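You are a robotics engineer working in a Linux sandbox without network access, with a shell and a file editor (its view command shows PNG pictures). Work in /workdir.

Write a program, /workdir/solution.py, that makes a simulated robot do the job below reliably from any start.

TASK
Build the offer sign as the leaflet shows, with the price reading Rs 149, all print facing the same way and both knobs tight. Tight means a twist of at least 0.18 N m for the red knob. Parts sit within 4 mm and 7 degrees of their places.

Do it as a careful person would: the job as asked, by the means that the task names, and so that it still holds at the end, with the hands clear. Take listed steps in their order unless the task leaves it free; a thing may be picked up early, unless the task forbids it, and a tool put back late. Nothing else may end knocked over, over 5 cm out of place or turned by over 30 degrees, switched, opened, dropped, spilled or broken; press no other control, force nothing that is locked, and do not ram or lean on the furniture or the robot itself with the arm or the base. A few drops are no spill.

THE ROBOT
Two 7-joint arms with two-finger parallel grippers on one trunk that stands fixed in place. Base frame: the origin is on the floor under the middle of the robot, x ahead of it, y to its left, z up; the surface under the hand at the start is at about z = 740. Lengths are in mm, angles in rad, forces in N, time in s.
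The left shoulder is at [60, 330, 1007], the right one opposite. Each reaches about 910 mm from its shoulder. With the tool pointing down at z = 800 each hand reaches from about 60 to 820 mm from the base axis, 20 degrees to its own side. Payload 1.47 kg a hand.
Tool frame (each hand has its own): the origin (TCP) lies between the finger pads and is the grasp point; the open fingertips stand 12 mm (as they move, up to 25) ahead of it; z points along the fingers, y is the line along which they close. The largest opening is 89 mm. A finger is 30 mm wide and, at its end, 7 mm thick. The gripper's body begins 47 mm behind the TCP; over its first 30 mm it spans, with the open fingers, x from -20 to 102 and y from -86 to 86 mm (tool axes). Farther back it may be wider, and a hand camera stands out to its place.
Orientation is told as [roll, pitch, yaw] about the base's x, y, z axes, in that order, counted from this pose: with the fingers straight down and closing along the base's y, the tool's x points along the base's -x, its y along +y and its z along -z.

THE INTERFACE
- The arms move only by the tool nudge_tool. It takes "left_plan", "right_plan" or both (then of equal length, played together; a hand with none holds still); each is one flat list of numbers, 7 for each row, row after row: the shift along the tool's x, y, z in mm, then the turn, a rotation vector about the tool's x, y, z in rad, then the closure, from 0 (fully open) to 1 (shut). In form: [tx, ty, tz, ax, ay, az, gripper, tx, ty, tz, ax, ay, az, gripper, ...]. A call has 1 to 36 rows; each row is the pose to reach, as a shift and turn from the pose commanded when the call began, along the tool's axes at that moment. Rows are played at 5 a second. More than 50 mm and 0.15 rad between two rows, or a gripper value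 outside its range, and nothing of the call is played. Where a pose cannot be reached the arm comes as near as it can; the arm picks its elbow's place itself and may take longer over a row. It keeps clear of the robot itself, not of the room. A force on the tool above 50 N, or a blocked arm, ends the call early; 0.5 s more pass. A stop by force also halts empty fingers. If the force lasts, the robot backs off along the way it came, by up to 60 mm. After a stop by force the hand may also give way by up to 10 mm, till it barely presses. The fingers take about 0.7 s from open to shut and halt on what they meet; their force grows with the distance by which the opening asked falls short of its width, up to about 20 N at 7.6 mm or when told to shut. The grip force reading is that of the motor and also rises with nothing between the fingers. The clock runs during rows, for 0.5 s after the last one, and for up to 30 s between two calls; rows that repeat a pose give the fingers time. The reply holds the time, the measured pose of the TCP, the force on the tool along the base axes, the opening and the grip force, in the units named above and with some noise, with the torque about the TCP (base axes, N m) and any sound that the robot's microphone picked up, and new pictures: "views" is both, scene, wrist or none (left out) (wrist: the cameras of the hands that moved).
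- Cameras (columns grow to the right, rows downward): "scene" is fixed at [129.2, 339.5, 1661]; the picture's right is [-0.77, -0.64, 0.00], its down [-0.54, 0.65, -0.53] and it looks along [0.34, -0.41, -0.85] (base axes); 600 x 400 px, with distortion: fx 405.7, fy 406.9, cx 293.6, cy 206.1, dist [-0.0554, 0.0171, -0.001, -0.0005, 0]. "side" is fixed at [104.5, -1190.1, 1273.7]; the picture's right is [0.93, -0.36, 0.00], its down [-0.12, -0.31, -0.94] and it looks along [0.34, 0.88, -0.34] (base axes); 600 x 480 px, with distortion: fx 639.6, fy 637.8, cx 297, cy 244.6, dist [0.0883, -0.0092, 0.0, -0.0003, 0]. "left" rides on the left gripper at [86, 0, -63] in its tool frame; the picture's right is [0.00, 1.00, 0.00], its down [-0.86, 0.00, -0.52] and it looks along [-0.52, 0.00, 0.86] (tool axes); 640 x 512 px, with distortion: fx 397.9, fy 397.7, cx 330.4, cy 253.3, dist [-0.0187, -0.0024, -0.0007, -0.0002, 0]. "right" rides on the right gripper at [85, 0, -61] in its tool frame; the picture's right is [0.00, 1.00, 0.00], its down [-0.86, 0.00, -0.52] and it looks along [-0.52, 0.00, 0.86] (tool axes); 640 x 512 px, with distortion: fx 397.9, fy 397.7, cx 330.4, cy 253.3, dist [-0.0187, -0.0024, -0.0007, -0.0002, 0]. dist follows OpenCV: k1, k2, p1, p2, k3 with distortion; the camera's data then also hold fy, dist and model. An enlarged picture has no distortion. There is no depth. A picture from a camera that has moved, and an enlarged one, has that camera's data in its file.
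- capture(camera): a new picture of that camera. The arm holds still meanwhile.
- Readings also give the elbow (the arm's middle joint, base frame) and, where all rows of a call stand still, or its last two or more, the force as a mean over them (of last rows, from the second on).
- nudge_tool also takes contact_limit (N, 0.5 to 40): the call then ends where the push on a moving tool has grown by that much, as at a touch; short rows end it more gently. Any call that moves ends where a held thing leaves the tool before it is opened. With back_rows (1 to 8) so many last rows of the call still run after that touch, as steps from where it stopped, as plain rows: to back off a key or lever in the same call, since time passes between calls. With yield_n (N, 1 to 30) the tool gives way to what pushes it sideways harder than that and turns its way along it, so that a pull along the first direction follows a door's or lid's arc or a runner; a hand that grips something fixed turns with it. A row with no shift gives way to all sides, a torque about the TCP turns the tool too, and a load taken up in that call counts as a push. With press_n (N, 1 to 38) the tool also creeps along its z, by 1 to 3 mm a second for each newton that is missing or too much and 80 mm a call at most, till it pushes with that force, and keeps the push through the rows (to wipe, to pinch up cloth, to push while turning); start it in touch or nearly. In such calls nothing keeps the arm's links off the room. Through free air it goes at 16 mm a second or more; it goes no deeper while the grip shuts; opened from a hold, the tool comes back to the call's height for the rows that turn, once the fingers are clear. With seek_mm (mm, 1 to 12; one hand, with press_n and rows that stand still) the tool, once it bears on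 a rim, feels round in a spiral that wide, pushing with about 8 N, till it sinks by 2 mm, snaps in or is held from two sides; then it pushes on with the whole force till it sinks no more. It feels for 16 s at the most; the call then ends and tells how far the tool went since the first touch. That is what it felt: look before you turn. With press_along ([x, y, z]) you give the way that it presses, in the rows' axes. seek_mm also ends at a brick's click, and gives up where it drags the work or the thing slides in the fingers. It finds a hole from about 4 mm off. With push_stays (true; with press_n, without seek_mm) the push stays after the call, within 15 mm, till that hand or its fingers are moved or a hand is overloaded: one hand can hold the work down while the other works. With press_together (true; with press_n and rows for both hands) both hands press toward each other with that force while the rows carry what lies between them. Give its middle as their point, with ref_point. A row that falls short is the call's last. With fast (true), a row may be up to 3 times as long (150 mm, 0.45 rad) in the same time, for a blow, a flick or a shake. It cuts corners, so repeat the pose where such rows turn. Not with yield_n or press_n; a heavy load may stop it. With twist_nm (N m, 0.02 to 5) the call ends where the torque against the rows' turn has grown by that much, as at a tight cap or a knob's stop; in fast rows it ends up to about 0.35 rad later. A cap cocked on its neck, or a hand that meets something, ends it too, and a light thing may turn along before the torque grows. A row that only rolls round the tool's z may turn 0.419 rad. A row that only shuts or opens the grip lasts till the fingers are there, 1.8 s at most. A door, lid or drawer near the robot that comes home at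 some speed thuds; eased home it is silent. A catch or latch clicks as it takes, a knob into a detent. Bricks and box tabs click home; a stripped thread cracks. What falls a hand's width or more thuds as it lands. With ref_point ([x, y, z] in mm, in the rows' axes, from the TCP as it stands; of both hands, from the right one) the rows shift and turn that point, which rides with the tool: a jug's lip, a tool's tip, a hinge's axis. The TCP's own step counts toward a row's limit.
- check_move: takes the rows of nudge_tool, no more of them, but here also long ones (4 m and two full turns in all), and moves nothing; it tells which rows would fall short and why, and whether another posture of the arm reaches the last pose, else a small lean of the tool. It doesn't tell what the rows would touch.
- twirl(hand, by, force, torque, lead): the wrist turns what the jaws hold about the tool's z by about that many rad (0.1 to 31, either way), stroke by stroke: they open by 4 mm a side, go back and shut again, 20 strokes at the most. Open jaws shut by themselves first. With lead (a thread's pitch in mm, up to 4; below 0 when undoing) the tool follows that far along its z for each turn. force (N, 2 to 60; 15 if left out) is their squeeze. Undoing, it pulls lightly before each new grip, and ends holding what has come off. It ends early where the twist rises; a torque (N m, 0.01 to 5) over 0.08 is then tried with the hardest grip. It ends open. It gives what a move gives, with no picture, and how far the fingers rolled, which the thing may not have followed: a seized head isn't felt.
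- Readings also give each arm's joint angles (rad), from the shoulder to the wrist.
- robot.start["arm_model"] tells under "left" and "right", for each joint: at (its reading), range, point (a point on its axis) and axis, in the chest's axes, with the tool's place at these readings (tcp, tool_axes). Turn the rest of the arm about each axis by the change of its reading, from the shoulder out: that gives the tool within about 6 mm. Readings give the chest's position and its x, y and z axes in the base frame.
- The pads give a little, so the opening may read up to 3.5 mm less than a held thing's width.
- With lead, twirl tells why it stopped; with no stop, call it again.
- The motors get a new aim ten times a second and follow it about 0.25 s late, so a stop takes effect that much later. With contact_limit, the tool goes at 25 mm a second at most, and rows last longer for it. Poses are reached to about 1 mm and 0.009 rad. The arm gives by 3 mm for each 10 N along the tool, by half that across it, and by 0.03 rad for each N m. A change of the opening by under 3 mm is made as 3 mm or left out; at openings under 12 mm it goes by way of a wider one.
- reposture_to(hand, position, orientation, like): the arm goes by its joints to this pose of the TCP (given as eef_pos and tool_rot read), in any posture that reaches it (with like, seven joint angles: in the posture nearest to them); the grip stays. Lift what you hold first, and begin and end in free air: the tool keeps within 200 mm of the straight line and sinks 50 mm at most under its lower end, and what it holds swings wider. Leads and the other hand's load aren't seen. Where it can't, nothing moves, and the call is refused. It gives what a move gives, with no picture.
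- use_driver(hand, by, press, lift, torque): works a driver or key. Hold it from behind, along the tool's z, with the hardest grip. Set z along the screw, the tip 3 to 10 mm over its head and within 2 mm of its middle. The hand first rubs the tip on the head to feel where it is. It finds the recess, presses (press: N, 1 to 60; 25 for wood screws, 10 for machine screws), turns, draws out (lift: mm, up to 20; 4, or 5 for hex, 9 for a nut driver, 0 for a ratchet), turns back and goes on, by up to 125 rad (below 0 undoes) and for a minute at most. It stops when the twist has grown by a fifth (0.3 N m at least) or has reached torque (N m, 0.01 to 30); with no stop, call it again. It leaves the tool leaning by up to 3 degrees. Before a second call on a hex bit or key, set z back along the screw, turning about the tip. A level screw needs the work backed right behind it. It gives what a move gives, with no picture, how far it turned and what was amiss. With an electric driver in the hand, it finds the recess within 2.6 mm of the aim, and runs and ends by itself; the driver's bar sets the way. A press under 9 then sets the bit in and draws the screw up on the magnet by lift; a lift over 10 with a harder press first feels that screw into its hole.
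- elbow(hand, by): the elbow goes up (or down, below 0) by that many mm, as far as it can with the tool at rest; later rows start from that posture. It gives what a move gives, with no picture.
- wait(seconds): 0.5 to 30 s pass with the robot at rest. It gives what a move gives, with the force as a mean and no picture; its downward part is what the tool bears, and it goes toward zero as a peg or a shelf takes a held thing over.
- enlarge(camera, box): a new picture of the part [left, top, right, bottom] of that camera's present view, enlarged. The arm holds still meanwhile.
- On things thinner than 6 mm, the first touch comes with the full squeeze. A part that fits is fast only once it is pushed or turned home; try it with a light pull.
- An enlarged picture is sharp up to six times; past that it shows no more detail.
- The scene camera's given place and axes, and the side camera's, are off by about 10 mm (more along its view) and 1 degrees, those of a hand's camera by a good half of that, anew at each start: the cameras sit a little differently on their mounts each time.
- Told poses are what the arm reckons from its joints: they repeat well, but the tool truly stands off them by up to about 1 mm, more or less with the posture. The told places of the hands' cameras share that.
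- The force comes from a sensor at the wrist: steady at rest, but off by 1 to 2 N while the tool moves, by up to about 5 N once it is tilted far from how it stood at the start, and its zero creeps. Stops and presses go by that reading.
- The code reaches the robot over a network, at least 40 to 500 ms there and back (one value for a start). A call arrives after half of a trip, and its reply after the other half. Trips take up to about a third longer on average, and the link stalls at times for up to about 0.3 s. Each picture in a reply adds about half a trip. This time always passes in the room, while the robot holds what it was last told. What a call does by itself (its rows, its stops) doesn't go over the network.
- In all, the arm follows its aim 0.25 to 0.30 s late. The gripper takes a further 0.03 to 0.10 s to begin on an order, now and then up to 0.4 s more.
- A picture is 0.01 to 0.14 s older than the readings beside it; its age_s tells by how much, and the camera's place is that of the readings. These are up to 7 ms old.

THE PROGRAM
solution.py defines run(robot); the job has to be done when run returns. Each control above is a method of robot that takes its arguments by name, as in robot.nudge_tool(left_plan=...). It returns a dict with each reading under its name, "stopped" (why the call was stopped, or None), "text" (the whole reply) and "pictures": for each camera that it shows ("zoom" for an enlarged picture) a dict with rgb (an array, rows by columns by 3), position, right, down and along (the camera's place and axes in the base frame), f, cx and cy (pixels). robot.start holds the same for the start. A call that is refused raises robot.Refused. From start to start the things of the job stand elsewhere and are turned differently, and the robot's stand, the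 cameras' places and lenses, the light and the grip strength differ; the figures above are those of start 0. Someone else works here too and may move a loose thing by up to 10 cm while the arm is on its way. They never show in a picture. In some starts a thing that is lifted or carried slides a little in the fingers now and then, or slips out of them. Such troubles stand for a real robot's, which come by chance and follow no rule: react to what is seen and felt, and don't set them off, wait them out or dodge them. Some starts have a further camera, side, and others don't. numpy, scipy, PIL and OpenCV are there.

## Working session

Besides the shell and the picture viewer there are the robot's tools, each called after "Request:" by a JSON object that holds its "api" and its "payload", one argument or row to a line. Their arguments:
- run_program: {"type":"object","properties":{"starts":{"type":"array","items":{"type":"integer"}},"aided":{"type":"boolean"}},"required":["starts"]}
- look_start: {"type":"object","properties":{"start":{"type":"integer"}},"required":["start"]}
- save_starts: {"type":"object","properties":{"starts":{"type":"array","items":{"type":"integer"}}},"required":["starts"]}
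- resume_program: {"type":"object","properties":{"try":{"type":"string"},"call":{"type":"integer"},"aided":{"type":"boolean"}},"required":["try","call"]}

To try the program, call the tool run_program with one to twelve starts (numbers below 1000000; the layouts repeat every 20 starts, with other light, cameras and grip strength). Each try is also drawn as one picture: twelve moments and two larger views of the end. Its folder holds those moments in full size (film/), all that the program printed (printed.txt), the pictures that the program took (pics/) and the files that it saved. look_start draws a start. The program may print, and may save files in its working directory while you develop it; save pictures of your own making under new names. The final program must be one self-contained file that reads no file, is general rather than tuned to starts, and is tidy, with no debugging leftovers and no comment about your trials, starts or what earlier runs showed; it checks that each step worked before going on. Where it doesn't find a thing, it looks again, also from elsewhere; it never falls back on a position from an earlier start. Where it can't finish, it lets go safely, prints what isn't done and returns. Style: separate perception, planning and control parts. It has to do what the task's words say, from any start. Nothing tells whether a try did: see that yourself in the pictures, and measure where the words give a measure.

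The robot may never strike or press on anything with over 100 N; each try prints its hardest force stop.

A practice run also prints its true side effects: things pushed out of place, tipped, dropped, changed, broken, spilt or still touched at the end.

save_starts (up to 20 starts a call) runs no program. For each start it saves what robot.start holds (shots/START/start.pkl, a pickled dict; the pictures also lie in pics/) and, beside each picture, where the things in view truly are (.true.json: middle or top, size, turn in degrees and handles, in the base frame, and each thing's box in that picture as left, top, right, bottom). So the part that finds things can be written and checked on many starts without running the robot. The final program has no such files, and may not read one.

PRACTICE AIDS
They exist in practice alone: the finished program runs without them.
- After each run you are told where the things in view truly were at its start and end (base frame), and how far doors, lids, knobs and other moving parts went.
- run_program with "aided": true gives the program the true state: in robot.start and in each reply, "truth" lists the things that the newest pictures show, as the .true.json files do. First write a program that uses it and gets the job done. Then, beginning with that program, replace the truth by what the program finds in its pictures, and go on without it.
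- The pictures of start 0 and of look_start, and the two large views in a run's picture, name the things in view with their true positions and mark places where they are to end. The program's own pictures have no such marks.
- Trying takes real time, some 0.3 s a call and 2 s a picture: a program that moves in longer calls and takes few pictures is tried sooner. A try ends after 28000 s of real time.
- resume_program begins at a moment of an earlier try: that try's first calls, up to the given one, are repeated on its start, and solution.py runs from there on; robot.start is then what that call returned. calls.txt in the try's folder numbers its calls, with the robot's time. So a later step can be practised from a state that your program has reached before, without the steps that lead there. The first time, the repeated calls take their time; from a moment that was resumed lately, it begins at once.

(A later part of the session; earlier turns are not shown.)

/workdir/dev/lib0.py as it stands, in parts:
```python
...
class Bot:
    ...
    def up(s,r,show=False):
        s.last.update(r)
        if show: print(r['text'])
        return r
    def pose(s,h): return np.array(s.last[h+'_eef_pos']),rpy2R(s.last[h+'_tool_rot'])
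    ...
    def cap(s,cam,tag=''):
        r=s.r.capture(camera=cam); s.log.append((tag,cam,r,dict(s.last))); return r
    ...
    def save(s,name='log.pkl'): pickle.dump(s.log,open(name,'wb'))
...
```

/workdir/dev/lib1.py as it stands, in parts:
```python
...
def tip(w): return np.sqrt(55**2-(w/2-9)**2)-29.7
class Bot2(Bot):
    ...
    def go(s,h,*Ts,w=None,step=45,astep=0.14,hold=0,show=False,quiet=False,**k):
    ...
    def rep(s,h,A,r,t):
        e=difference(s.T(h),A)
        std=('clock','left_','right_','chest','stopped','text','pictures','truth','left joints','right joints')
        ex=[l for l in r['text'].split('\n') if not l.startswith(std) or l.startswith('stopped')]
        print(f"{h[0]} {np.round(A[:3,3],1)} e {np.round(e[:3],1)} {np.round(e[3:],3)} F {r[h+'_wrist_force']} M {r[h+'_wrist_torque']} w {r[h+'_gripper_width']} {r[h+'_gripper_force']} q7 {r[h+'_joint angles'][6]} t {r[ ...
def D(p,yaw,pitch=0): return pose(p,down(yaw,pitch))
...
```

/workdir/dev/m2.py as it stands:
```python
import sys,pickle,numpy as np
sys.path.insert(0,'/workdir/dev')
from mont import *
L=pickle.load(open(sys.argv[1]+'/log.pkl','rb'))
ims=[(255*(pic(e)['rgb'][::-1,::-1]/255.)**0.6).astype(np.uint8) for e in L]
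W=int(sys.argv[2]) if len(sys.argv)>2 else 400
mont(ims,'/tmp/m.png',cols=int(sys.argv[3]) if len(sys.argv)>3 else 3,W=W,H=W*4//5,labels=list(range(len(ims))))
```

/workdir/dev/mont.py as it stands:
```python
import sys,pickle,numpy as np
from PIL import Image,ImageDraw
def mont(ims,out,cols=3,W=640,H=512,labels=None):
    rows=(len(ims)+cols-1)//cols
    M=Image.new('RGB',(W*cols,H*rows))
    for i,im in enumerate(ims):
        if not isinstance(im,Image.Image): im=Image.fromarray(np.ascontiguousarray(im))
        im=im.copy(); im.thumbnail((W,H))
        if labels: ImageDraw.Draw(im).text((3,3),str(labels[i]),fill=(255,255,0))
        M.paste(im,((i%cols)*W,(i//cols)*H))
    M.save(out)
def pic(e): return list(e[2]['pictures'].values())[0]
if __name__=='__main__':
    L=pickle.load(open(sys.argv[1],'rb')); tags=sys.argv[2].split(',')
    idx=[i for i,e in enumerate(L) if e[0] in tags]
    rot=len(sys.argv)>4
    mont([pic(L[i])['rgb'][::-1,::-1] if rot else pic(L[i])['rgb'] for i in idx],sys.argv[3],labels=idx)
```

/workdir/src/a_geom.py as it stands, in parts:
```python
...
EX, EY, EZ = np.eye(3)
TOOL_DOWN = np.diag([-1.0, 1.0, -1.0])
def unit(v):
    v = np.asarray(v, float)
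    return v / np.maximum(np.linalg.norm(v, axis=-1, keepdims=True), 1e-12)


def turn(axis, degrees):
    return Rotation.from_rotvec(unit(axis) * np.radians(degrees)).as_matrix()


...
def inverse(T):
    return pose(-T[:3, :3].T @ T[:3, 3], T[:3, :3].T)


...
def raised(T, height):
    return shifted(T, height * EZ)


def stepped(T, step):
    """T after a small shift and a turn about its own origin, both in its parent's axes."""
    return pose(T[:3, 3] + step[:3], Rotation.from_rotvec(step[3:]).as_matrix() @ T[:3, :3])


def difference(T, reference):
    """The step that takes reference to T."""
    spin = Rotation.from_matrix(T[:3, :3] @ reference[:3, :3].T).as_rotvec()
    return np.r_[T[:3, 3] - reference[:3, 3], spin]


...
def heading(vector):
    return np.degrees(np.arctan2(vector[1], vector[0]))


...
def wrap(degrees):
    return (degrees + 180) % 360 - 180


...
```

Request:
{"api": "resume_program", "payload": {
  "try": "013_start0",
  "call": 188
}}

```text
start 0: the program ran to its end; ended at 559 s after 136 calls; force stops 0; side effects: none; picture: runs/014_start0/film.png
truly, at the start (base frame, mm): sign foot middle [439.0, -47.0, 757.0], turned -147.0 degrees; sign post middle [369.0, 179.0, 824.0], turned -88.0 degrees; sign post middle [439.0, 182.0, 824.0], turned -88.0 degrees; red price rail middle [536.0, 315.0, 761.0], turned -170.0 degrees; rupee price block middle [426.0, -318.0, 781.0], turned -89.0 degrees; one price block middle [499.0, -242.0, 781.0], turned -89.0 degrees; four price block middle [502.0, -386.0, 781.0], turned -89.0 degrees; nine price block middle [424.0, -243.0, 781.0], turned -89.0 degrees; black top rail middle [436.0, 252.0, 768.0], turned 2.0 degrees; offer poster middle [573.0, -313.0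, 781.0], turned -89.0 degrees; red knob middle [368.0, -276.0, 754.0], turned 91.0 degrees; red knob middle [369.0, -356.0, 754.0], turned 91.0 degrees; seven price block middle [427.0, -390.0, 781.0], turned -89.0 degrees; five price block middle [501.0, -314.0, 781.0], turned -89.0 degrees; price block tray middle [466.0, -314.0, 752.0], turned -89.0 degrees; sign frame tray middle [435.0, 257.0, 754.0], turned -88.0 degrees
truly, at the end (base frame, mm): sign foot middle [439.0, -47.0, 757.0], turned -147.0 degrees; sign post middle [355.0, -101.0, 830.0], turned -60.0 degrees; sign post middle [523.0, 8.0, 830.0], turned -57.0 degrees; red price rail middle [439.0, -47.0, 815.0], turned -147.0 degrees; rupee price block middle [489.0, -14.0, 846.0], turned -147.0 degrees; one price block middle [454.0, -37.0, 846.0], turned -150.0 degrees; four price block middle [423.0, -57.0, 846.0], turned -147.0 degrees; nine price block middle [387.0, -80.0, 846.0], turned -147.0 degrees; black top rail middle [439.0, -46.0, 900.0], turned -147.0 degrees; offer poster middle [572.0, -313.0, 781.0], turned -89.0 degrees; red knob middle [355.0, -101.0, 905.0], turned 18.0 degrees; red knob middle [369.0, -356.0, 754.0], turned 91.0 degrees; five price block middle [500.0, -314.0, 781.0], turned -89.0 degrees; price block tray middle [465.0, -314.0, 752.0], turned -89.0 degrees; sign frame tray middle [436.0, 256.0, 754.0], turned -87.0 degrees; seven price block middle [426.0, -390.0, 781.0], turned -89.0 degrees
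385. 297.] 5.88 times; it has an f, cx and cy of its own
r [ 347.8 -105.8  933.9] e [-0.4  0.  -0.4] [ 0.001 -0.005 -0.007] F [0.3, 0.3, 0.0] M [-0.03, 0.05, 0.0] w 34.0 0.0 q7 0.213 t 294.8/0.7 
0 26.4 26.4 [-0.7   0.8   0.2   0.11 -0.09  0.02] 303.1 None None
1 26.4 26.4 [-0.7   1.4  -0.3   0.15  0.04  0.02] 311.6 None None
2 26.9 26.9 [-0.6   0.7   0.    0.12  0.01  0.01] 319.9 None None
3 26.9 26.9 [-0.5  -0.1  -0.2   0.1  -0.04  0.02] 328.3 None None
4 26.9 26.9 [-0.4   0.6   0.1   0.06 -0.04  0.02] 336.6 None None
5 26.9 26.9 [-0.4   0.6   0.3   0.08  0.04  0.01] 345.3 None None
6 26.9 26.9 [ 0.2   1.1   0.    0.18 -0.19  0.02] 353.8 None None
7 26.9 26.9 [-0.1   0.3  -0.3   0.07 -0.05  0.02] 362.2 None None
8 26.9 26.9 [-0.7   1.3  -0.1   0.23  0.06  0.04] 370.6 None None
9 26.9 26.9 [-0.2   0.6  -0.2   0.09 -0.06  0.03] 378.9 None None
10 26.9 26.9 [-0.3   0.4  -0.2   0.03 -0.05  0.03] 387.5 None None
11 26.9 26.9 [ 0.1   0.4  -0.2   0.07 -0.12  0.03] 395.9 None None
12 26.9 26.9 [-0.3   1.1   0.2   0.15 -0.02  0.03] 404.8 None None
13 26.9 26.9 [-0.3   1.3  -0.2   0.18 -0.06  0.03] 413.1 None None
14 26.9 26.9 [-0.3   0.6   0.    0.11 -0.15  0.02] 421.5 None None
15 26.9 26.9 [-0.1   0.5  -0.1   0.06 -0.15  0.03] 430.1 None None
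16 26.9 26.9 [-0.1   0.3  -0.2   0.04 -0.07  0.02] 438.4 None None
17 26.9 26.9 [-0.7   0.7   0.    0.16 -0.13  0.04] 446.8 None None
18 26.9 26.9 [ 0.3   0.6  -0.3   0.03 -0.11  0.03] 455.1 None None
19 26.9 26.9 [ 0.6   1.   -0.1   0.14 -0.18  0.03] 463.5 None None
20 26.9 26.9 [-0.4   0.1  -0.2   0.02 -0.15  0.05] 472.1 None None
21 26.9 26.9 [ 0.    0.5   0.1   0.05 -0.05  0.04] 480.6 None None
22 26.9 26.9 [ 0.1   0.5   0.    0.1  -0.09  0.04] 488.9 None None
23 26.9 26.9 [ 0.4   0.2   0.1   0.1  -0.11  0.04] 497.2 None None
24 26.9 26.9 [-0.1   0.5   0.2   0.03 -0.18  0.04] 505.6 None None
25 26.9 26.9 [ 0.6   0.7   0.    0.15 -0.12  0.05] 514.2 None None
26 26.9 26.9 [-0.1   1.    0.1   0.21 -0.15  0.05] 523.1 None None
27 26.9 26.9 [-0.2   1.2  -0.2   0.19 -0.1   0.05] 532.3 None None
28 26.9 26.9 [ 0.2   0.6   0.    0.07 -0.15  0.04] 540.7 None None
29 26.9 26.9 [ 0.8   1.3  -0.2   0.19 -0.13  0.11] 549.0 None None
30 26.9 26.9 [ 0.    0.1   0.    0.04 -0.05  0.02] 556.2 stopped in row 3 (right hand): the torque grew by the amount asked; the commanded pose is now the measured one None
r [ 348.9 -108.2  931.3] e [-0.1  0.1  0. ] [0. 0. 0.] F [0.0, -0.1, -0.1] M [0.01, -0.01, 0.02] w 34.0 0.1 q7 -0.119 t 559.0/0.8
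```

```bash
cd /workdir; d=$(ls -d runs/* | tail -1); tail -1 $d/calls.txt; python3 dev/m2.py $d
```

```text
324 559.0 s nudge_tool
```

View /tmp/m.png

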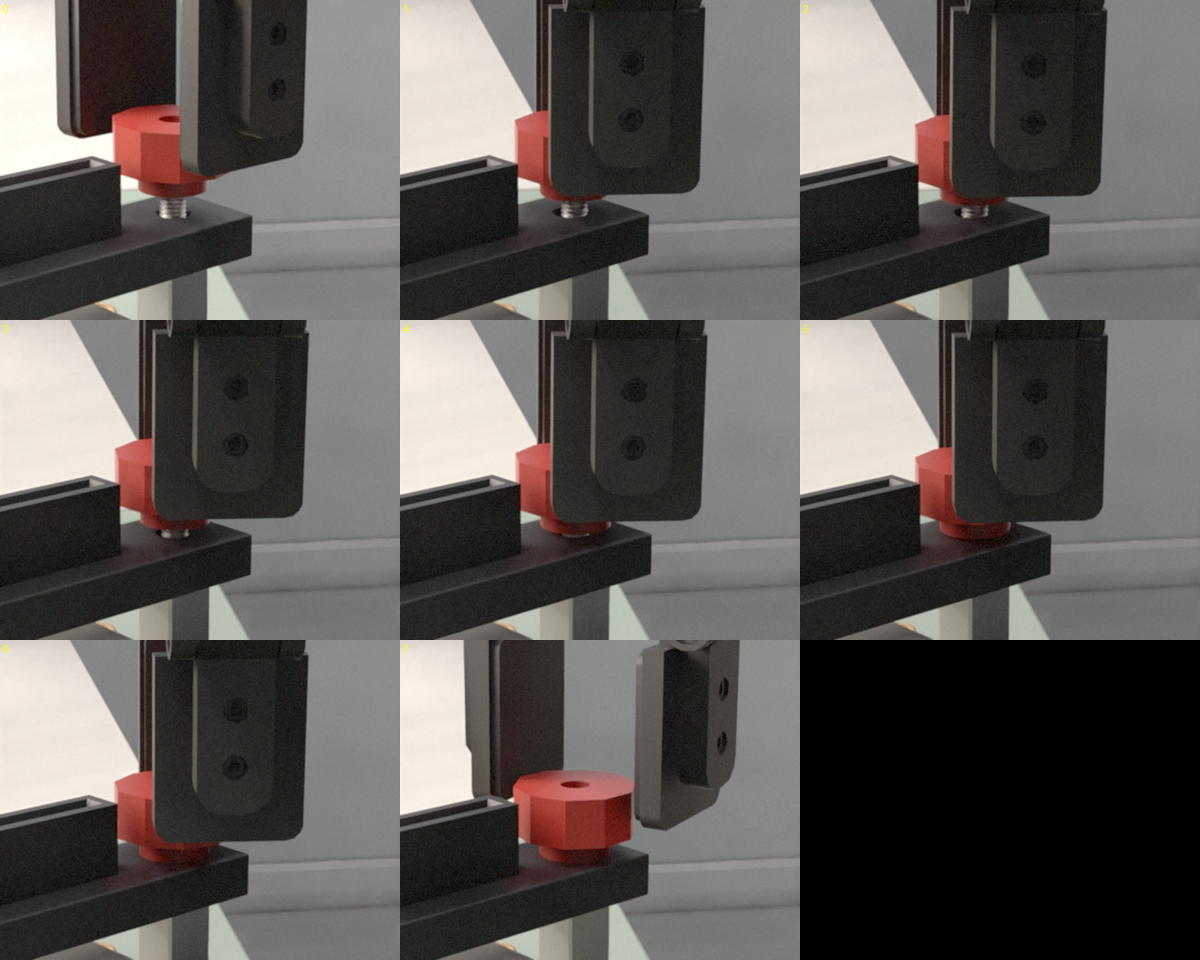

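```bash
cd /workdir; tail -8 runs/014_start0/calls.txt; cat > solution.py <<'E'
import os,sys,io,contextlib
sys.path.insert(0,'/workdir/dev')
from lib1 import *
np.set_printoptions(suppress=True)
def run(robot):
    b=Bot2(robot)
    h='right'
    F=pose([439.2,-47.6,739.8],turn(EZ,-147.1))
    def P(z,a=0): return F@pose([100.4,-0.8,z],turn(EZ,-a))@D([8,0,tip(27)],0)
    def feel():
        r=b.up(robot.wait(seconds=0.5)); return np.r_[r[h+'_wrist_force'],r[h+'_wrist_torque']]
    f0=feel(); H=166.5
    for a in range(-33,40,4):
        with contextlib.redirect_stdout(io.StringIO()):
            r=b.go(h,P(H,a),w=0,hold=1)
        f=feel()-f0
        print(a,r[h+'_gripper_width'],np.round(f,2),r.get('heard'))
    r=robot.capture(camera='scene'); print([t for t in r['truth']['things'] if 'knob' in t['name'] or 'foot' in t['name']] if isinstance(r['truth'],dict) else [t for t in r['truth'] if 'knob' in t['name'] or 'foot' in t['name']])
E
```

```text
317 550.4 s nudge_tool
318 550.5 s enlarge
319 553.2 s nudge_tool
320 554.7 s nudge_tool
321 556.2 s nudge_tool
322 557.5 s nudge_tool
323 557.7 s enlarge
324 559.0 s nudge_tool
```

Request:
{"api": "resume_program", "payload": {
  "try": "014_start0",
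  "call": 320,
  "aided": true
}}

```text
start 0: the program ran to its end; ended at 601 s after 40 calls; force stops 0; side effects: sign knob is still touched; picture: runs/015_start0/film.png
truly, at the start (base frame, mm): sign foot middle [439.0, -47.0, 757.0], turned -147.0 degrees; sign post middle [369.0, 179.0, 824.0], turned -88.0 degrees; sign post middle [439.0, 182.0, 824.0], turned -88.0 degrees; red price rail middle [536.0, 315.0, 761.0], turned -170.0 degrees; rupee price block middle [426.0, -318.0, 781.0], turned -89.0 degrees; one price block middle [499.0, -242.0, 781.0], turned -89.0 degrees; four price block middle [502.0, -386.0, 781.0], turned -89.0 degrees; nine price block middle [424.0, -243.0, 781.0], turned -89.0 degrees; black top rail middle [436.0, 252.0, 768.0], turned 2.0 degrees; offer poster middle [573.0, -313.0, 781.0], turned -89.0 degrees; red knob middle [368.0, -276.0, 754.0], turned 91.0 degrees; red knob middle [369.0, -356.0, 754.0], turned 91.0 degrees; seven price block middle [427.0, -390.0, 781.0], turned -89.0 degrees; five price block middle [501.0, -314.0, 781.0], turned -89.0 degrees; price block tray middle [466.0, -314.0, 752.0], turned -89.0 degrees; sign frame tray middle [435.0, 257.0, 754.0], turned -88.0 degrees
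truly, at the end (base frame, mm): sign foot middle [439.0, -47.0, 757.0], turned -147.0 degrees; sign post middle [355.0, -101.0, 830.0], turned -62.0 degrees; sign post middle [525.0, 5.0, 830.0], turned -57.0 degrees; red price rail middle [439.0, -48.0, 815.0], turned -148.0 degrees; rupee price block middle [490.0, -17.0, 846.0], turned -147.0 degrees; one price block middle [455.0, -38.0, 846.0], turned -150.0 degrees; four price block middle [423.0, -59.0, 846.0], turned -147.0 degrees; nine price block middle [387.0, -81.0, 846.0], turned -147.0 degrees; black top rail middle [441.0, -50.0, 900.0], turned -149.0 degrees; offer poster middle [572.0, -313.0, 781.0], turned -89.0 degrees; red knob middle [355.0, -102.0, 905.0], turned 7.0 degrees; red knob middle [369.0, -356.0, 754.0], turned 91.0 degrees; five price block middle [500.0, -314.0, 781.0], turned -89.0 degrees; sign frame tray middle [436.0, 256.0, 754.0], turned -87.0 degrees; price block tray middle [465.0, -314.0, 752.0], turned -89.0 degrees; seven price block middle [426.0, -390.0, 781.0], turned -89.0 degrees
-33 26.9 [-0.6   0.2  -0.5  -0.01  0.    0.07] None
-29 26.9 [-1.1   0.   -0.5   0.    0.04  0.11] None
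-25 26.9 [-1.1   0.2  -0.3  -0.08  0.02  0.13] None
-21 26.9 [-1.1  -0.1   0.3  -0.07 -0.03  0.16] None
-17 26.9 [-1.   -0.1   0.1   0.01  0.    0.19] None
-13 26.9 [-1.4   0.1  -0.1   0.01 -0.02  0.2 ] None
-9 26.9 [-1.3   0.7  -0.2  -0.07  0.01  0.23] None
-5 27.2 [-1.7   0.5   0.   -0.03  0.05  0.22] None
-1 27.5 [-1.1   0.6   0.1   0.01  0.05  0.21] None
3 28.1 [-1.    0.4   0.    0.02  0.04  0.19] None
7 28.1 [-0.5   0.4  -0.4  -0.09  0.05  0.14] None
11 28.1 [-1.1   0.4  -0.4   0.04  0.02  0.14] None
15 27.5 [ 0.1   0.5  -0.4  -0.04  0.03  0.07] None
19 27.2 [-0.8  -0.6  -0.1   0.04  0.02  0.  ] None
23 26.9 [-1.3   0.4  -0.4   0.04  0.04  0.11] None
27 26.9 [-0.3   0.9   0.    0.    0.02  0.19] None
31 27.2 [-0.9   1.   -0.4   0.05  0.04  0.26] None
35 27.5 [-0.1   0.8  -0.1   0.    0.02  0.2 ] None
39 28.1 [-0.4   1.    0.1   0.07  0.03  0.19] None
[{'name': 'sign foot', 'centre': [439.0, -47.0, 757.0], 'size': [250.0, 100.0, 34.0], 'yaw': -147.0, 'tilt': 0, 'foot_top_z': [740.0, 774.0]}, {'name': 'red knob', 'centre': [355.0, -102.0, 905.0], 'size': [28.0, 27.0, 16.0], 'yaw': 7.0, 'tilt': 0, 'foot_top_z': [897.0, 913.0]}, {'name': 'red knob', 'centre': [369.0, -356.0, 754.0], 'size': [28.0, 27.0, 16.0], 'yaw': 91.0, 'tilt': 0, 'foot_top_z': [746.0, 762.0]}]
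```

```bash
cd /workdir; cat > solution.py <<'E'
import os,sys,io,contextlib
sys.path.insert(0,'/workdir/dev')
from lib1 import *
np.set_printoptions(suppress=True)
def run(robot):
    b=Bot2(robot)
    h='right'
    F=pose([439.2,-47.6,739.8],turn(EZ,-147.1))
    def P(z,a=0,o=8): return F@pose([100.4,-0.8,z],turn(EZ,-a))@D([o,0,tip(27)],0)
    def feel():
        r=b.up(robot.wait(seconds=0.5)); return np.r_[r[h+'_wrist_force'],r[h+'_wrist_torque']]
    def knob():
        r=robot.capture(camera='scene'); print([(t['name'],t['centre'],t['yaw']) for t in r['truth'] if t['name'] in ('red knob','sign post','sign foot')])
    f0=feel(); H=164
    b.go(h,P(H,-16,0),w=34); knob()
    t=time.time(); r=b.up(robot.twirl(hand=h,by=0.6,force=60,torque=0.35)); b.cmd[h]=b.T(h); b.g[h]=1-r[h+'_gripper_width']/88.7
    b.rep(h,P(H,0,0),r,t); knob()
    for k in range(2):
      b.go(h,P(H,-18,3),w=34); b.go(h,w=0,hold=1)
      r=b.go(h,P(H,0,3),w=0); r=b.go(h,P(H,10,3),w=0);  knob(); b.go(h,w=34,hold=1)
    b.go(h,raised(b.cmd[h],100)); b.go('left',D([400,300,1050],120))
    Q=pose([573.0,-313.8,745.8],turn(EZ,-89.3)); G=D([0,0,52+tip(5)],0)
    b.go(h,raised(Q@G,200),w=24); b.cap(h); b.go(h,raised(Q@G,25)); b.go(h,Q@G,contact_limit=4); b.cap(h)
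    b.go(h,w=0,hold=2); b.go(h,raised(Q@G,230),hold=2); b.cap(h)
    T=F@pose([0,0,173])@G
    b.go(h,raised(T,60)); b.go(h,raised(T,5),hold=1); b.cap(h); print(feel()-f0)
    b.go(h,raised(T,-5),step=3,hold=1); b.cap(h); print(feel()-f0)
    b.go(h,raised(T,-20),step=3,contact_limit=3); print(feel()-f0)
    b.go(h,w=24,hold=2); b.go(h,raised(T,100)); b.cap(h)
    b.save()
E
```

```text
(no output)
```

Request:
{"api": "resume_program", "payload": {
  "try": "014_start0",
  "call": 322,
  "aided": true
}}

```text
start 0: the program ran to its end; ended at 612 s after 39 calls; force stops 0; side effects: none; picture: runs/016_start0/film.png
truly, at the start (base frame, mm): sign foot middle [439.0, -47.0, 757.0], turned -147.0 degrees; sign post middle [369.0, 179.0, 824.0], turned -88.0 degrees; sign post middle [439.0, 182.0, 824.0], turned -88.0 degrees; red price rail middle [536.0, 315.0, 761.0], turned -170.0 degrees; rupee price block middle [426.0, -318.0, 781.0], turned -89.0 degrees; one price block middle [499.0, -242.0, 781.0], turned -89.0 degrees; four price block middle [502.0, -386.0, 781.0], turned -89.0 degrees; nine price block middle [424.0, -243.0, 781.0], turned -89.0 degrees; black top rail middle [436.0, 252.0, 768.0], turned 2.0 degrees; offer poster middle [573.0, -313.0, 781.0], turned -89.0 degrees; red knob middle [368.0, -276.0, 754.0], turned 91.0 degrees; red knob middle [369.0, -356.0, 754.0], turned 91.0 degrees; seven price block middle [427.0, -390.0, 781.0], turned -89.0 degrees; five price block middle [501.0, -314.0, 781.0], turned -89.0 degrees; price block tray middle [466.0, -314.0, 752.0], turned -89.0 degrees; sign frame tray middle [435.0, 257.0, 754.0], turned -88.0 degrees
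truly, at the end (base frame, mm): sign foot middle [439.0, -47.0, 757.0], turned -147.0 degrees; sign post middle [355.0, -101.0, 830.0], turned -61.0 degrees; sign post middle [523.0, 8.0, 830.0], turned -57.0 degrees; red price rail middle [439.0, -47.0, 815.0], turned -147.0 degrees; rupee price block middle [489.0, -14.0, 846.0], turned -147.0 degrees; one price block middle [454.0, -37.0, 846.0], turned -150.0 degrees; four price block middle [423.0, -58.0, 846.0], turned -147.0 degrees; nine price block middle [387.0, -80.0, 846.0], turned -147.0 degrees; black top rail middle [440.0, -47.0, 900.0], turned -147.0 degrees; offer poster middle [441.0, -47.0, 932.0], turned -147.0 degrees; red knob middle [355.0, -101.0, 905.0], turned 7.0 degrees; red knob middle [367.0, -355.0, 754.0], turned 91.0 degrees; sign frame tray middle [436.0, 256.0, 754.0], turned -87.0 degrees; five price block middle [499.0, -314.0, 781.0], turned -89.0 degrees; price block tray middle [463.0, -314.0, 752.0], turned -89.0 degrees
1] w 28.1 19.9 q7 0.298 t 579.4/3.3 
[('sign foot', [439.0, -47.0, 757.0], -147.0), ('sign post', [355.0, -101.0, 830.0], -62.0), ('sign post', [524.0, 5.0, 830.0], -57.0), ('red knob', [355.0, -101.0, 905.0], 5.0), ('red knob', [369.0, -356.0, 754.0], 91.0)]
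r [ 351.7 -102.6  928.9] e [-0.1  0.1 -0.1] [-0.003  0.006 -0.   ] F [0.2, -0.2, -0.2] M [0.01, 0.02, 0.01] w 34.0 0.0 q7 0.297 t 581.0/2.6 
r [ 351.7 -102.6 1028.9] e [ 0.2 -0.1 -0.4] [-0.002  0.005 -0.   ] F [-0.1, 0.0, -0.5] M [0.0, -0.01, 0.02] w 34.0 0.0 q7 0.297 t 582.4/1.0 
l [ 400.  300. 1050.] e [-0.3  0.2  0. ] [-0.003  0.001  0.002] F [-0.5, 0.0, 0.0] M [0.02, -0.09, 0.02] w 29.9 0.0 q7 -0.93 t 586.7/3.1 
r [ 573.  -313.8 1022.7] e [-0.3 -1.1 -0. ] [-0.005  0.002 -0.005] F [0.0, -0.4, -0.5] M [0.06, -0.02, 0.02] w 24.0 0.0 q7 -1.604 t 589.6/2.0 
r [ 573.  -313.8  847.7] e [-0.4 -0.7  0.1] [-0.005  0.003 -0.003] F [0.0, 0.1, 0.0] M [-0.02, -0.01, 0.02] w 24.0 0.0 q7 -1.716 t 591.5/1.2 
r [ 573.  -313.8  822.7] e [-0.2 -1.   0.2] [-0.005  0.002 -0.003] F [-0.1, -0.1, 0.0] M [0.02, -0.02, 0.01] w 24.0 0.0 q7 -1.74 t 593.2/1.2 
r [ 573.  -313.8  822.7] e [-0.1 -1.1  0.3] [-0.005  0.002 -0.003] F [0.4, -0.1, -0.1] M [0.02, -0.03, 0.05] w 0.9 15.6 q7 -1.74 t 595.2/3.0 
r [ 573.  -313.8 1052.7] e [-0.5 -0.2  0.2] [-0.005  0.002 -0.003] F [-0.2, 0.4, -0.7] M [-0.05, -0.04, 0.02] w 0.9 15.3 q7 -1.597 t 597.6/4.4 
r [ 439.2  -47.6 1049.7] e [ 0.4  0.  -0.3] [-0.004  0.002 -0.002] F [0.0, -0.2, -0.3] M [0.02, -0.01, 0.02] w 0.9 15.8 q7 0.07 t 600.2/3.6 
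r [439.2 -47.6 994.7] e [-0.2 -0.5 -1.1] [-0.003  0.004  0.001] F [0.1, 0.1, 0.0] M [-0.02, 0.01, 0.01] w 0.9 15.8 q7 0.065 t 601.5/1.9 
[ 0.2   0.1   0.   -0.02  0.03 -0.01]
r [439.2 -47.6 984.7] e [ 0.2 -0.2 -0.7] [-0.003  0.004  0.001] F [0.0, -0.1, -0.1] M [0.03, -0.01, 0.02] w 0.9 15.7 q7 0.063 t 604.7/3.5 
[-0.2  -0.2   0.    0.03  0.    0.  ]
r [439.2 -47.6 969.7] e [ 0.  -0.1  4.2] [-0.003  0.004  0.001] F [-0.2, -0.2, 0.2] M [0.03, -0.04, 0.02] w 0.9 15.4 q7 0.063 t 608.0/5.6 ["stopped in row 5 (right hand): the force on the tool changed by as much as was asked; the commanded pose now lies on the row's line, as far along as the tool got"]
[-0.3  -0.3   0.2   0.05 -0.02  0.  ]
r [439.2 -47.7 973.9] e [0. 0. 0.] [ 0.001 -0.002 -0.003] F [-0.1, 0.1, 0.2] M [-0.01, -0.01, 0.01] w 24.0 0.0 q7 0.066 t 610.7/2.4 
r [ 439.2  -47.6 1089.7] e [-0.2 -0.4 -0.2] [ 0.001 -0.002 -0.002] F [0.0, 0.1, -0.1] M [-0.02, 0.0, 0.01] w 24.0 0.1 q7 0.07 t 612.1/1.3
```

```bash
cd /workdir; d=$(ls -d runs/* | tail -1); head -16 $d/printed.txt; python3 dev/m2.py $d
```

```text
r [ 354.5 -101.5  928.9] e [-0.5  0.4  0.1] [0.001 0.002 0.003] F [-0.2, 0.3, -0.3] M [-0.04, -0.04, 0.01] w 34.0 0.1 q7 -0.084 t 559.6/1.0 
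[('sign foot', [439.0, -47.0, 757.0], -147.0), ('sign post', [355.0, -101.0, 830.0], -60.0), ('sign post', [523.0, 8.0, 830.0], -57.0), ('red knob', [355.0, -101.0, 905.0], 18.0), ('red knob', [369.0, -356.0, 754.0], 91.0)]
r [ 354.5 -101.5  928.9] e [-0.4  0.3  0.1] [ 0.003 -0.001 -0.314] F [-0.2, 0.1, 0.0] M [-0.02, -0.05, 0.01] w 41.1 0.0 q7 0.429 t 566.6/14.1 ['fingers rolled: 0.593', 'strokes: 1']
[('sign foot', [439.0, -47.0, 757.0], -147.0), ('sign post', [355.0, -101.0, 830.0], -61.0), ('sign post', [523.0, 8.0, 830.0], -57.0), ('red knob', [355.0, -101.0, 905.0], 13.0), ('red knob', [369.0, -356.0, 754.0], 91.0)]
r [ 352.6 -103.8  928.9] e [ 0.1 -0.1 -0. ] [-0.003  0.005 -0.006] F [-0.3, 0.1, -0.1] M [-0.02, -0.05, 0.01] w 34.0 0.0 q7 -0.178 t 568.6/1.3 
r [ 352.6 -103.8  928.9] e [ 0.2 -0.2  0.2] [-0.002  0.002 -0.007] F [-0.2, -0.1, -0.2] M [-0.02, -0.03, 0.0] w 26.9 19.7 q7 -0.176 t 570.0/2.4 
r [ 351.9 -103.1  928.9] e [-0.2 -0.  -0. ] [-0.001  0.003  0.001] F [-0.4, 0.9, -0.2] M [-0.01, 0.04, 0.29] w 27.5 20.2 q7 0.117 t 571.3/3.9 
r [ 351.7 -102.6  928.9] e [-0.3 -0.3 -0. ] [-0.003  0.003 -0.   ] F [-0.5, 0.7, 0.2] M [0.01, 0.02, 0.2] w 28.1 20.2 q7 0.291 t 572.4/2.9 
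[('sign foot', [439.0, -47.0, 757.0], -147.0), ('sign post', [355.0, -101.0, 830.0], -62.0), ('sign post', [524.0, 5.0, 830.0], -57.0), ('red knob', [355.0, -102.0, 905.0], 5.0), ('red knob', [369.0, -356.0, 754.0], 91.0)]
r [ 351.7 -102.6  928.9] e [-0.2 -0.4 -0.1] [-0.003  0.002 -0.003] F [0.0, 0.0, 0.1] M [-0.01, -0.01, 0.01] w 34.0 0.0 q7 0.293 t 574.0/2.3 
r [ 352.6 -103.8  928.9] e [ 0.  -0.7 -0. ] [-0.004  0.     0.   ] F [0.1, -0.1, -0.1] M [0.01, 0.02, 0.01] w 34.0 0.1 q7 -0.185 t 575.6/1.1 
r [ 352.6 -103.8  928.9] e [ 0.  -0.7 -0. ] [-0.004  0.    -0.002] F [0.2, -0.1, -0.1] M [-0.01, 0.0, 0.0] w 27.5 19.5 q7 -0.183 t 577.0/2.5 
r [ 351.9 -103.1  928.9] e [-0.   0.2 -0. ] [-0.005  0.005  0.005] F [-0.5, 0.6, -0.1] M [-0.01, 0.04, 0.28] w 27.5 19.3 q7 0.112 t 578.3/3.5 
r [ 351.7 -102.6  928.9] e [-0.1  0.1 -0.1] [-0.003  0.006 -0.   ] F [-0.4, 0.4, -0.2] M [0.02, 0.02, 0.21] w 28.1 19.9 q7 0.298 t 579.4/3.3 
[('sign foot', [439.0, -47.0, 757.0], -147.0), ('sign post', [355.0, -101.0, 830.0], -62.0), ('sign post', [524.0, 5.0, 830.0], -57.0), ('red knob', [355.0, -101.0, 905.0], 5.0), ('red knob', [369.0, -356.0, 754.0], 91.0)]
r [ 351.7 -102.6  928.9] e [-0.1  0.1 -0.1] [-0.003  0.006 -0.   ] F [0.2, -0.2, -0.2] M [0.01, 0.02, 0.01] w 34.0 0.0 q7 0.297 t 581.0/2.6 
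```

View /tmp/m.png

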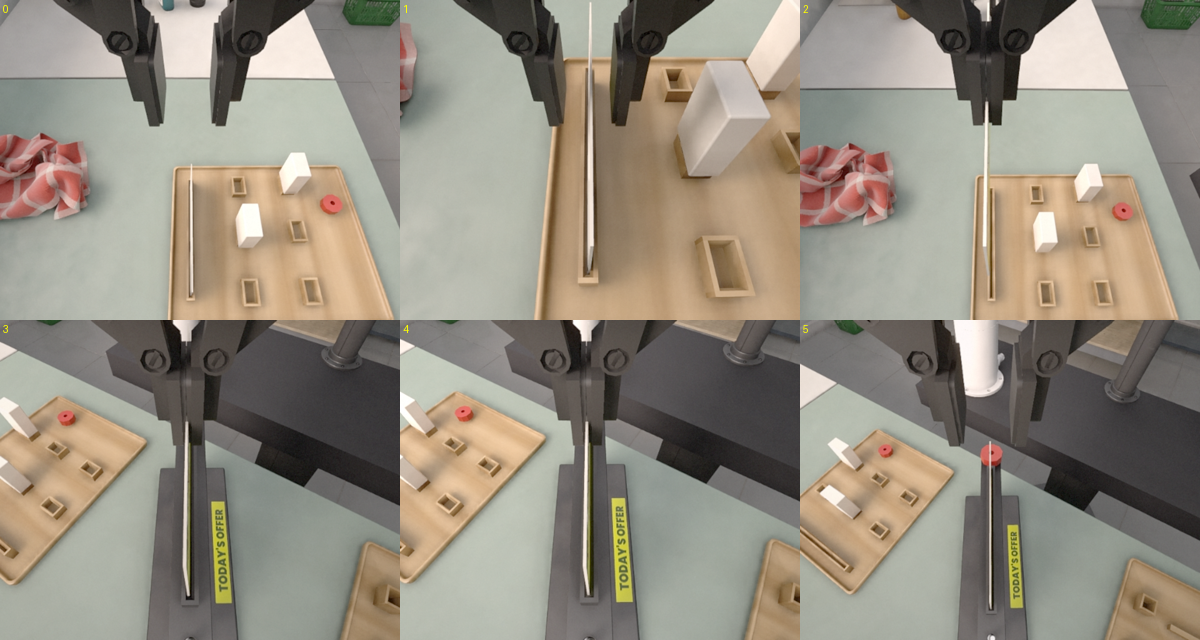

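```bash
cd /workdir; cat > solution.py <<'E'
import os,sys,io,contextlib
sys.path.insert(0,'/workdir/dev')
from lib1 import *
np.set_printoptions(suppress=True)
def run(robot):
    b=Bot2(robot)
    h='right'
    def foot():
        r=robot.capture(camera='scene'); t=[t for t in r['truth'] if t['name']=='sign foot'][0]; print(t['centre'],t['yaw'])
        return pose(t['centre'][:2]+[740],turn(EZ,t['yaw']))
    b.go('left',D([400,330,1050],0))
    F=foot(); G=D([100,0,15+tip(23)],90)
    b.go(h,raised(F@G,200),w=50); b.cap(h); F=foot(); b.go(h,raised(F@G,30)); b.go(h,F@G,contact_limit=5); b.go(h,w=0,hold=2)
    F2=pose([610,-22,740],turn(EZ,-130)); b.go(h,F2@G,step=10); foot()
    F3=pose([520,-22,740],turn(EZ,-150)); b.go(h,F3@G,step=10,astep=0.05); foot()
    F3=pose([520,-22,740],turn(EZ,-180)); b.go(h,F3@G,step=10,astep=0.05); foot()
    for z in (3,8,15,25,0): b.go(h,raised(F3@G,z),hold=2,step=5); b.cap(h)
    b.go(h,w=50,hold=2); b.go(h,raised(F3@G,200)); foot(); b.cap(h)
    b.save()
E
```

```text
(no output)
```

Request:
{"api": "run_program", "payload": {
  "starts": [1],
  "aided": true
}}

```text
start 1: the program ran to its end; ended at 44 s after 28 calls; force stops 0; side effects: none; picture: runs/017_start1/film.png
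truly, at the start (base frame, mm): sign foot middle [686.0, -22.0, 757.0], turned -130.0 degrees; sign post middle [567.0, 193.0, 824.0], turned -91.0 degrees; sign post middle [637.0, 193.0, 824.0], turned -91.0 degrees; red price rail middle [659.0, 341.0, 763.0], turned 13.0 degrees; rupee price block middle [628.0, -305.0, 781.0], turned -91.0 degrees; one price block middle [704.0, -231.0, 781.0], turned -91.0 degrees; four price block middle [702.0, -375.0, 781.0], turned -91.0 degrees; nine price block middle [629.0, -230.0, 781.0], turned -91.0 degrees; black top rail middle [637.0, 263.0, 768.0], turned -1.0 degrees; offer poster middle [775.0, -304.0, 781.0], turned -91.0 degrees; red knob middle [572.0, -261.0, 754.0], turned 89.0 degrees; red knob middle [570.0, -341.0, 754.0], turned 89.0 degrees; sign frame tray middle [637.0, 268.0, 754.0], turned -91.0 degrees; seven price block middle [627.0, -377.0, 781.0], turned -91.0 degrees; five price block middle [703.0, -303.0, 781.0], turned -91.0 degrees; price block tray middle [668.0, -303.0, 752.0], turned -91.0 degrees
truly, at the end (base frame, mm): sign foot middle [517.0, -15.0, 756.0], turned -170.0 degrees; sign post middle [567.0, 193.0, 824.0], turned -91.0 degrees; sign post middle [637.0, 193.0, 824.0], turned -91.0 degrees; red price rail middle [659.0, 341.0, 763.0], turned 13.0 degrees; rupee price block middle [628.0, -305.0, 781.0], turned -91.0 degrees; one price block middle [704.0, -231.0, 781.0], turned -91.0 degrees; four price block middle [702.0, -375.0, 781.0], turned -91.0 degrees; nine price block middle [629.0, -230.0, 781.0], turned -91.0 degrees; black top rail middle [637.0, 263.0, 768.0], turned -1.0 degrees; offer poster middle [775.0, -304.0, 781.0], turned -91.0 degrees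; red knob middle [572.0, -261.0, 754.0], turned 89.0 degrees; red knob middle [570.0, -341.0, 754.0], turned 89.0 degrees; sign frame tray middle [637.0, 268.0, 754.0], turned -91.0 degrees; five price block middle [703.0, -303.0, 781.0], turned -91.0 degrees; price block tray middle [668.0, -303.0, 752.0], turned -91.0 degrees
l [ 400.  330. 1050.] e [-0.1  0.7  0.2] [-0.004 -0.     0.002] F [0.1, 0.3, 0.1] M [-0.04, 0.01, 0.0] w 88.8 0.1 q7 -2.936 t 1.6/1.1 
[686.0, -22.0, 757.0] -130.0
r [621.7 -98.6 980.2] e [-0.2 -0.8 -0. ] [0.    0.    0.005] F [0.1, 0.1, 0.1] M [-0.02, 0.01, 0.0] w 49.9 0.0 q7 -1.735 t 5.5/2.3 
[686.0, -22.0, 757.0] -130.0
r [621.7 -98.6 810.2] e [-0.4 -0.8  0.1] [-0.002  0.001  0.005] F [-0.1, 0.8, 0.1] M [-0.1, -0.01, 0.0] w 49.9 0.0 q7 -1.642 t 8.6/1.4 
r [621.7 -98.6 780.2] e [-0.1  0.   0.4] [0.    0.    0.005] F [-0.2, 0.1, -0.1] M [-0.02, -0.03, 0.0] w 49.9 0.1 q7 -1.62 t 11.6/2.0 
r [621.7 -98.6 780.2] e [0.1 0.4 0.5] [ 0.002 -0.001  0.002] F [0.4, 0.3, 0.8] M [-0.11, 0.16, 0.0] w 22.8 28.0 q7 -1.616 t 13.6/2.2 
r [545.7 -98.6 780.2] e [ 4.  -2.  -0.7] [ 0.001 -0.01  -0.023] F [7.7, 0.4, 0.2] M [-0.06, -0.16, -0.59] w 24.0 28.1 q7 -1.48 t 16.1/3.5 
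[624.0, -33.0, 757.0] -135.0
r [433.4 -72.  780.2] e [ 3.7 -1.4 -0.2] [ 0.002 -0.004 -0.005] F [5.6, 0.5, 0.3] M [0.02, -0.22, -0.21] w 22.8 28.0 q7 -1.014 t 20.2/4.5 
[530.0, -35.0, 757.0] -150.0
r [420.  -22.  780.2] e [ 0.2  0.7 -1.4] [0.004 0.    0.009] F [0.7, 2.1, -1.2] M [0.17, 0.07, 0.45] w 25.6 28.2 q7 -0.335 t 24.0/4.3 
[519.0, -13.0, 756.0] -168.0
r [420.  -22.  783.2] e [ 0.5  0.5 -2. ] [0.003 0.005 0.011] F [1.0, 1.8, -2.5] M [0.19, -0.01, 0.35] w 25.6 27.9 q7 -0.346 t 26.2/2.1 
r [420.  -22.  788.2] e [ 0.4 -0.2 -3. ] [0.003 0.011 0.013] F [2.3, 2.8, -9.9] M [0.15, 0.16, 0.42] w 25.6 27.5 q7 -0.36 t 28.4/1.9 
r [420.  -22.  795.2] e [-0.2 -0.8 -4.3] [0.003 0.021 0.011] F [1.7, 2.2, -11.4] M [0.17, 0.5, 0.38] w 25.6 27.6 q7 -0.374 t 30.8/2.2 
r [420.  -22.  805.2] e [-0.5  0.4 -0. ] [0.004 0.021 0.012] F [0.0, 1.9, -11.3] M [0.16, 0.56, 0.39] w 26.4 27.7 q7 -0.393 t 33.2/2.3 
r [420.  -22.  780.2] e [-2.7  1.3  2.7] [ 0.    -0.002  0.009] F [-6.2, 1.0, -5.9] M [-0.04, -0.08, 0.19] w 24.8 27.9 q7 -0.328 t 36.2/3.2 
r [420.  -22.  780.2] e [-2.4  1.7  3.8] [0.007 0.001 0.011] F [0.1, 0.3, 0.3] M [-0.04, 0.01, 0.0] w 50.4 0.2 q7 -0.335 t 40.2/3.4 
r [420.  -22.  980.2] e [ 0.5 -0.5  0.2] [ 0.003 -0.002  0.002] F [0.2, 0.4, 0.1] M [-0.07, 0.02, 0.0] w 50.4 0.0 q7 -0.571 t 42.2/1.4 
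[517.0, -15.0, 756.0] -170.0
```

```bash
cd /workdir; ls runs/017_start1/film | head -20; python3 - <<'E'
import sys,pickle,numpy as np
sys.path.insert(0,'dev')
from mont import *
L=pickle.load(open('runs/017_start1/log.pkl','rb'))
import glob
f=sorted(glob.glob('runs/017_start1/film/*'))
ims=[pic(L[0])['rgb'][::-1,::-1],pic(L[-1])['rgb'][::-1,::-1],Image.open(f[-1]),Image.open(f[-2])]
mont(ims,'/tmp/m.png',cols=2,W=600,H=440)
E
```

```text
00_0s.png
01_2s.png
02_7s.png
03_12s.png
04_17s.png
05_21s.png
06_24s.png
07_31s.png
08_36s.png
09_42s.png
10_43s.png
11_44s.png
```

View /tmp/m.png

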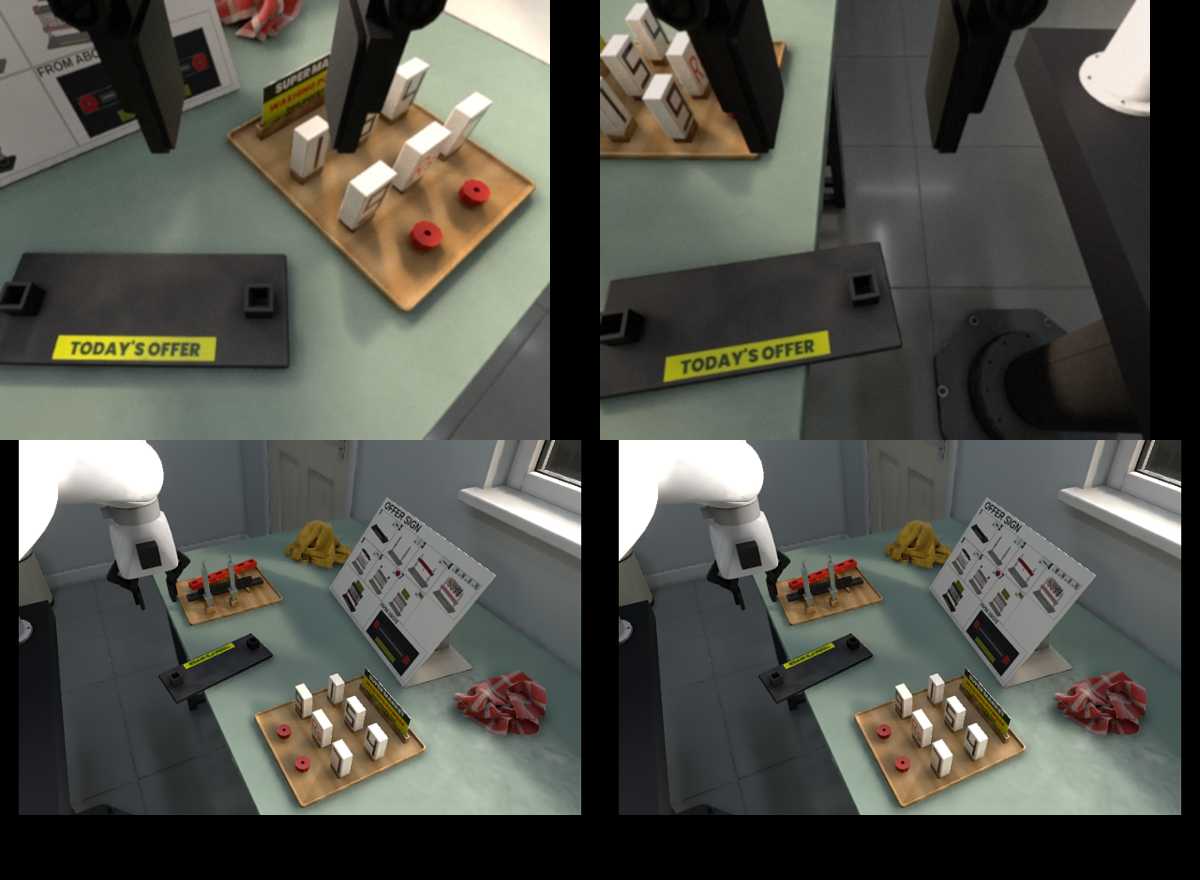

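```bash
cd /workdir; cat > dev/survey.py <<'E'
import sys,pickle,time
sys.path.insert(0,'/workdir/src')
from a_geom import *
np.set_printoptions(suppress=True)
CAMP=np.array([86,0,-62.]); CAMA=np.array([-0.517,0,0.856])
def look(target,yaw,elev,dist):
    R=turn(EZ,yaw)@turn(EY,elev-58.9)@TOOL_DOWN
    return pose(np.array(target,float)-R@(CAMP+dist*CAMA),R)
def split(T,S):
    z=T[:3,2]; ax=np.cross(-EZ,z); sw=unit(ax)*np.arctan2(np.linalg.norm(ax),-z[2])
    flat=Rotation.from_rotvec(-sw).as_matrix()@T[:3,:3]
    return sw,(heading(-flat[:,0])-heading(T[:3,3]-247*z-S))%360,heading(-flat[:,0])
class Arm:
    def __init__(s,robot,h,st):
        s.r=robot;s.h=h;s.st=st;s.S=np.array([60,330 if h=='left' else -330,1007.]);s.aim=s.T();s.g=0.
    def T(s): return pose(s.st[s.h+'_eef_pos'],Rotation.from_euler('xyz',s.st[s.h+'_tool_rot']).as_matrix()@TOOL_DOWN)
    def tw(s): return 180+np.degrees(s.st[s.h+'_joint angles'][6])*(1 if s.h=='left' else -1)
    def go(s,B,g=None):
        if g is not None: s.g=g
        A=s.aim; s0,t0,y0=split(A,s.S); s1,t1,y1=split(B,s.S); t0=s.tw()+wrap(t0-s.tw())
        dy=t1-t0; dy+=wrap(y1-y0-dy)
        n=int(max(1,np.ceil(np.linalg.norm(B[:3,3]-A[:3,3])/48),np.ceil((np.radians(abs(dy))+np.linalg.norm(s1-s0))/0.145)))
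        P=[pose(A[:3,3]+(B[:3,3]-A[:3,3])*k,Rotation.from_rotvec(s0+(s1-s0)*k).as_matrix()@turn(EZ,y0+dy*k)@TOOL_DOWN) for k in np.arange(1,n+1)/n]+[B]
        while P:
            k=min(len(P),18); rows=[]
            for Q in P[:k]: rows+=list(difference(inverse(s.aim)@Q,np.eye(4)))+[s.g]
            r=s.r.nudge_tool(**{s.h+'_plan':[float(v) for v in rows]}); s.st.update(r); s.aim=P[k-1]; P=P[k:]
            if 'out of reach' in r['text']: print([l for l in r['text'].split('\n') if 'reach' in l]); s.aim=s.T()
        e=difference(s.T(),B); print(s.h[0],np.round(e[:3],1),np.round(e[3:],3),r[s.h+'_joint angles'],'tw',round(t1),round(s.tw()),r['clock'])
        s.aim=stepped(s.aim,0.4*difference(s.T(),s.aim))
def run(robot):
    st=dict(robot.start); L=[]; arms={h:Arm(robot,h,st) for h in ('left','right')}
    for h,a in arms.items():
        st.update(robot.elbow(hand=h,by=150)); a.aim=a.T(); print(st[h+'_joint angles'],st[h+'_elbow'])
    def shot(a,tag):
        r=robot.capture(camera=a.h); L.append(dict(tag=tag,hand=a.h,pic=r['pictures'][a.h],tool=a.T(),w=st[a.h+'_gripper_width'],truth=r.get('truth')))
    def park(a,s): a.go(pose([330,480*s,1080],turn(EZ,90*s)@TOOL_DOWN))
    park(arms['right'],-1)
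    for h,s in (('left',1),('right',-1)):
        a=arms[h]
        for tgt,yaw,el,d in (((560,120*s,740),15,65,500),((570,310*s,740),50,62,440),((570,300*s,740),305,62,440)):
            a.go(look(tgt,yaw*s,el,d),g=1.); shot(a,'survey')
        t=[t for e in L for t in e['truth'] if t['name']=='sign foot'][0]; c=t['centre'][:2]+[750]
        for yaw,el,d,g in ((270,70,310,1.),(20,50,330,0.),(75,80,300,0.5)):
            a.go(look(c,yaw*s,el,d),g=g); shot(a,'foot')
        park(a,s)
    pickle.dump(L,open('log.pkl','wb'))
E
cp dev/survey.py solution.py
```

```text
(no output)
```

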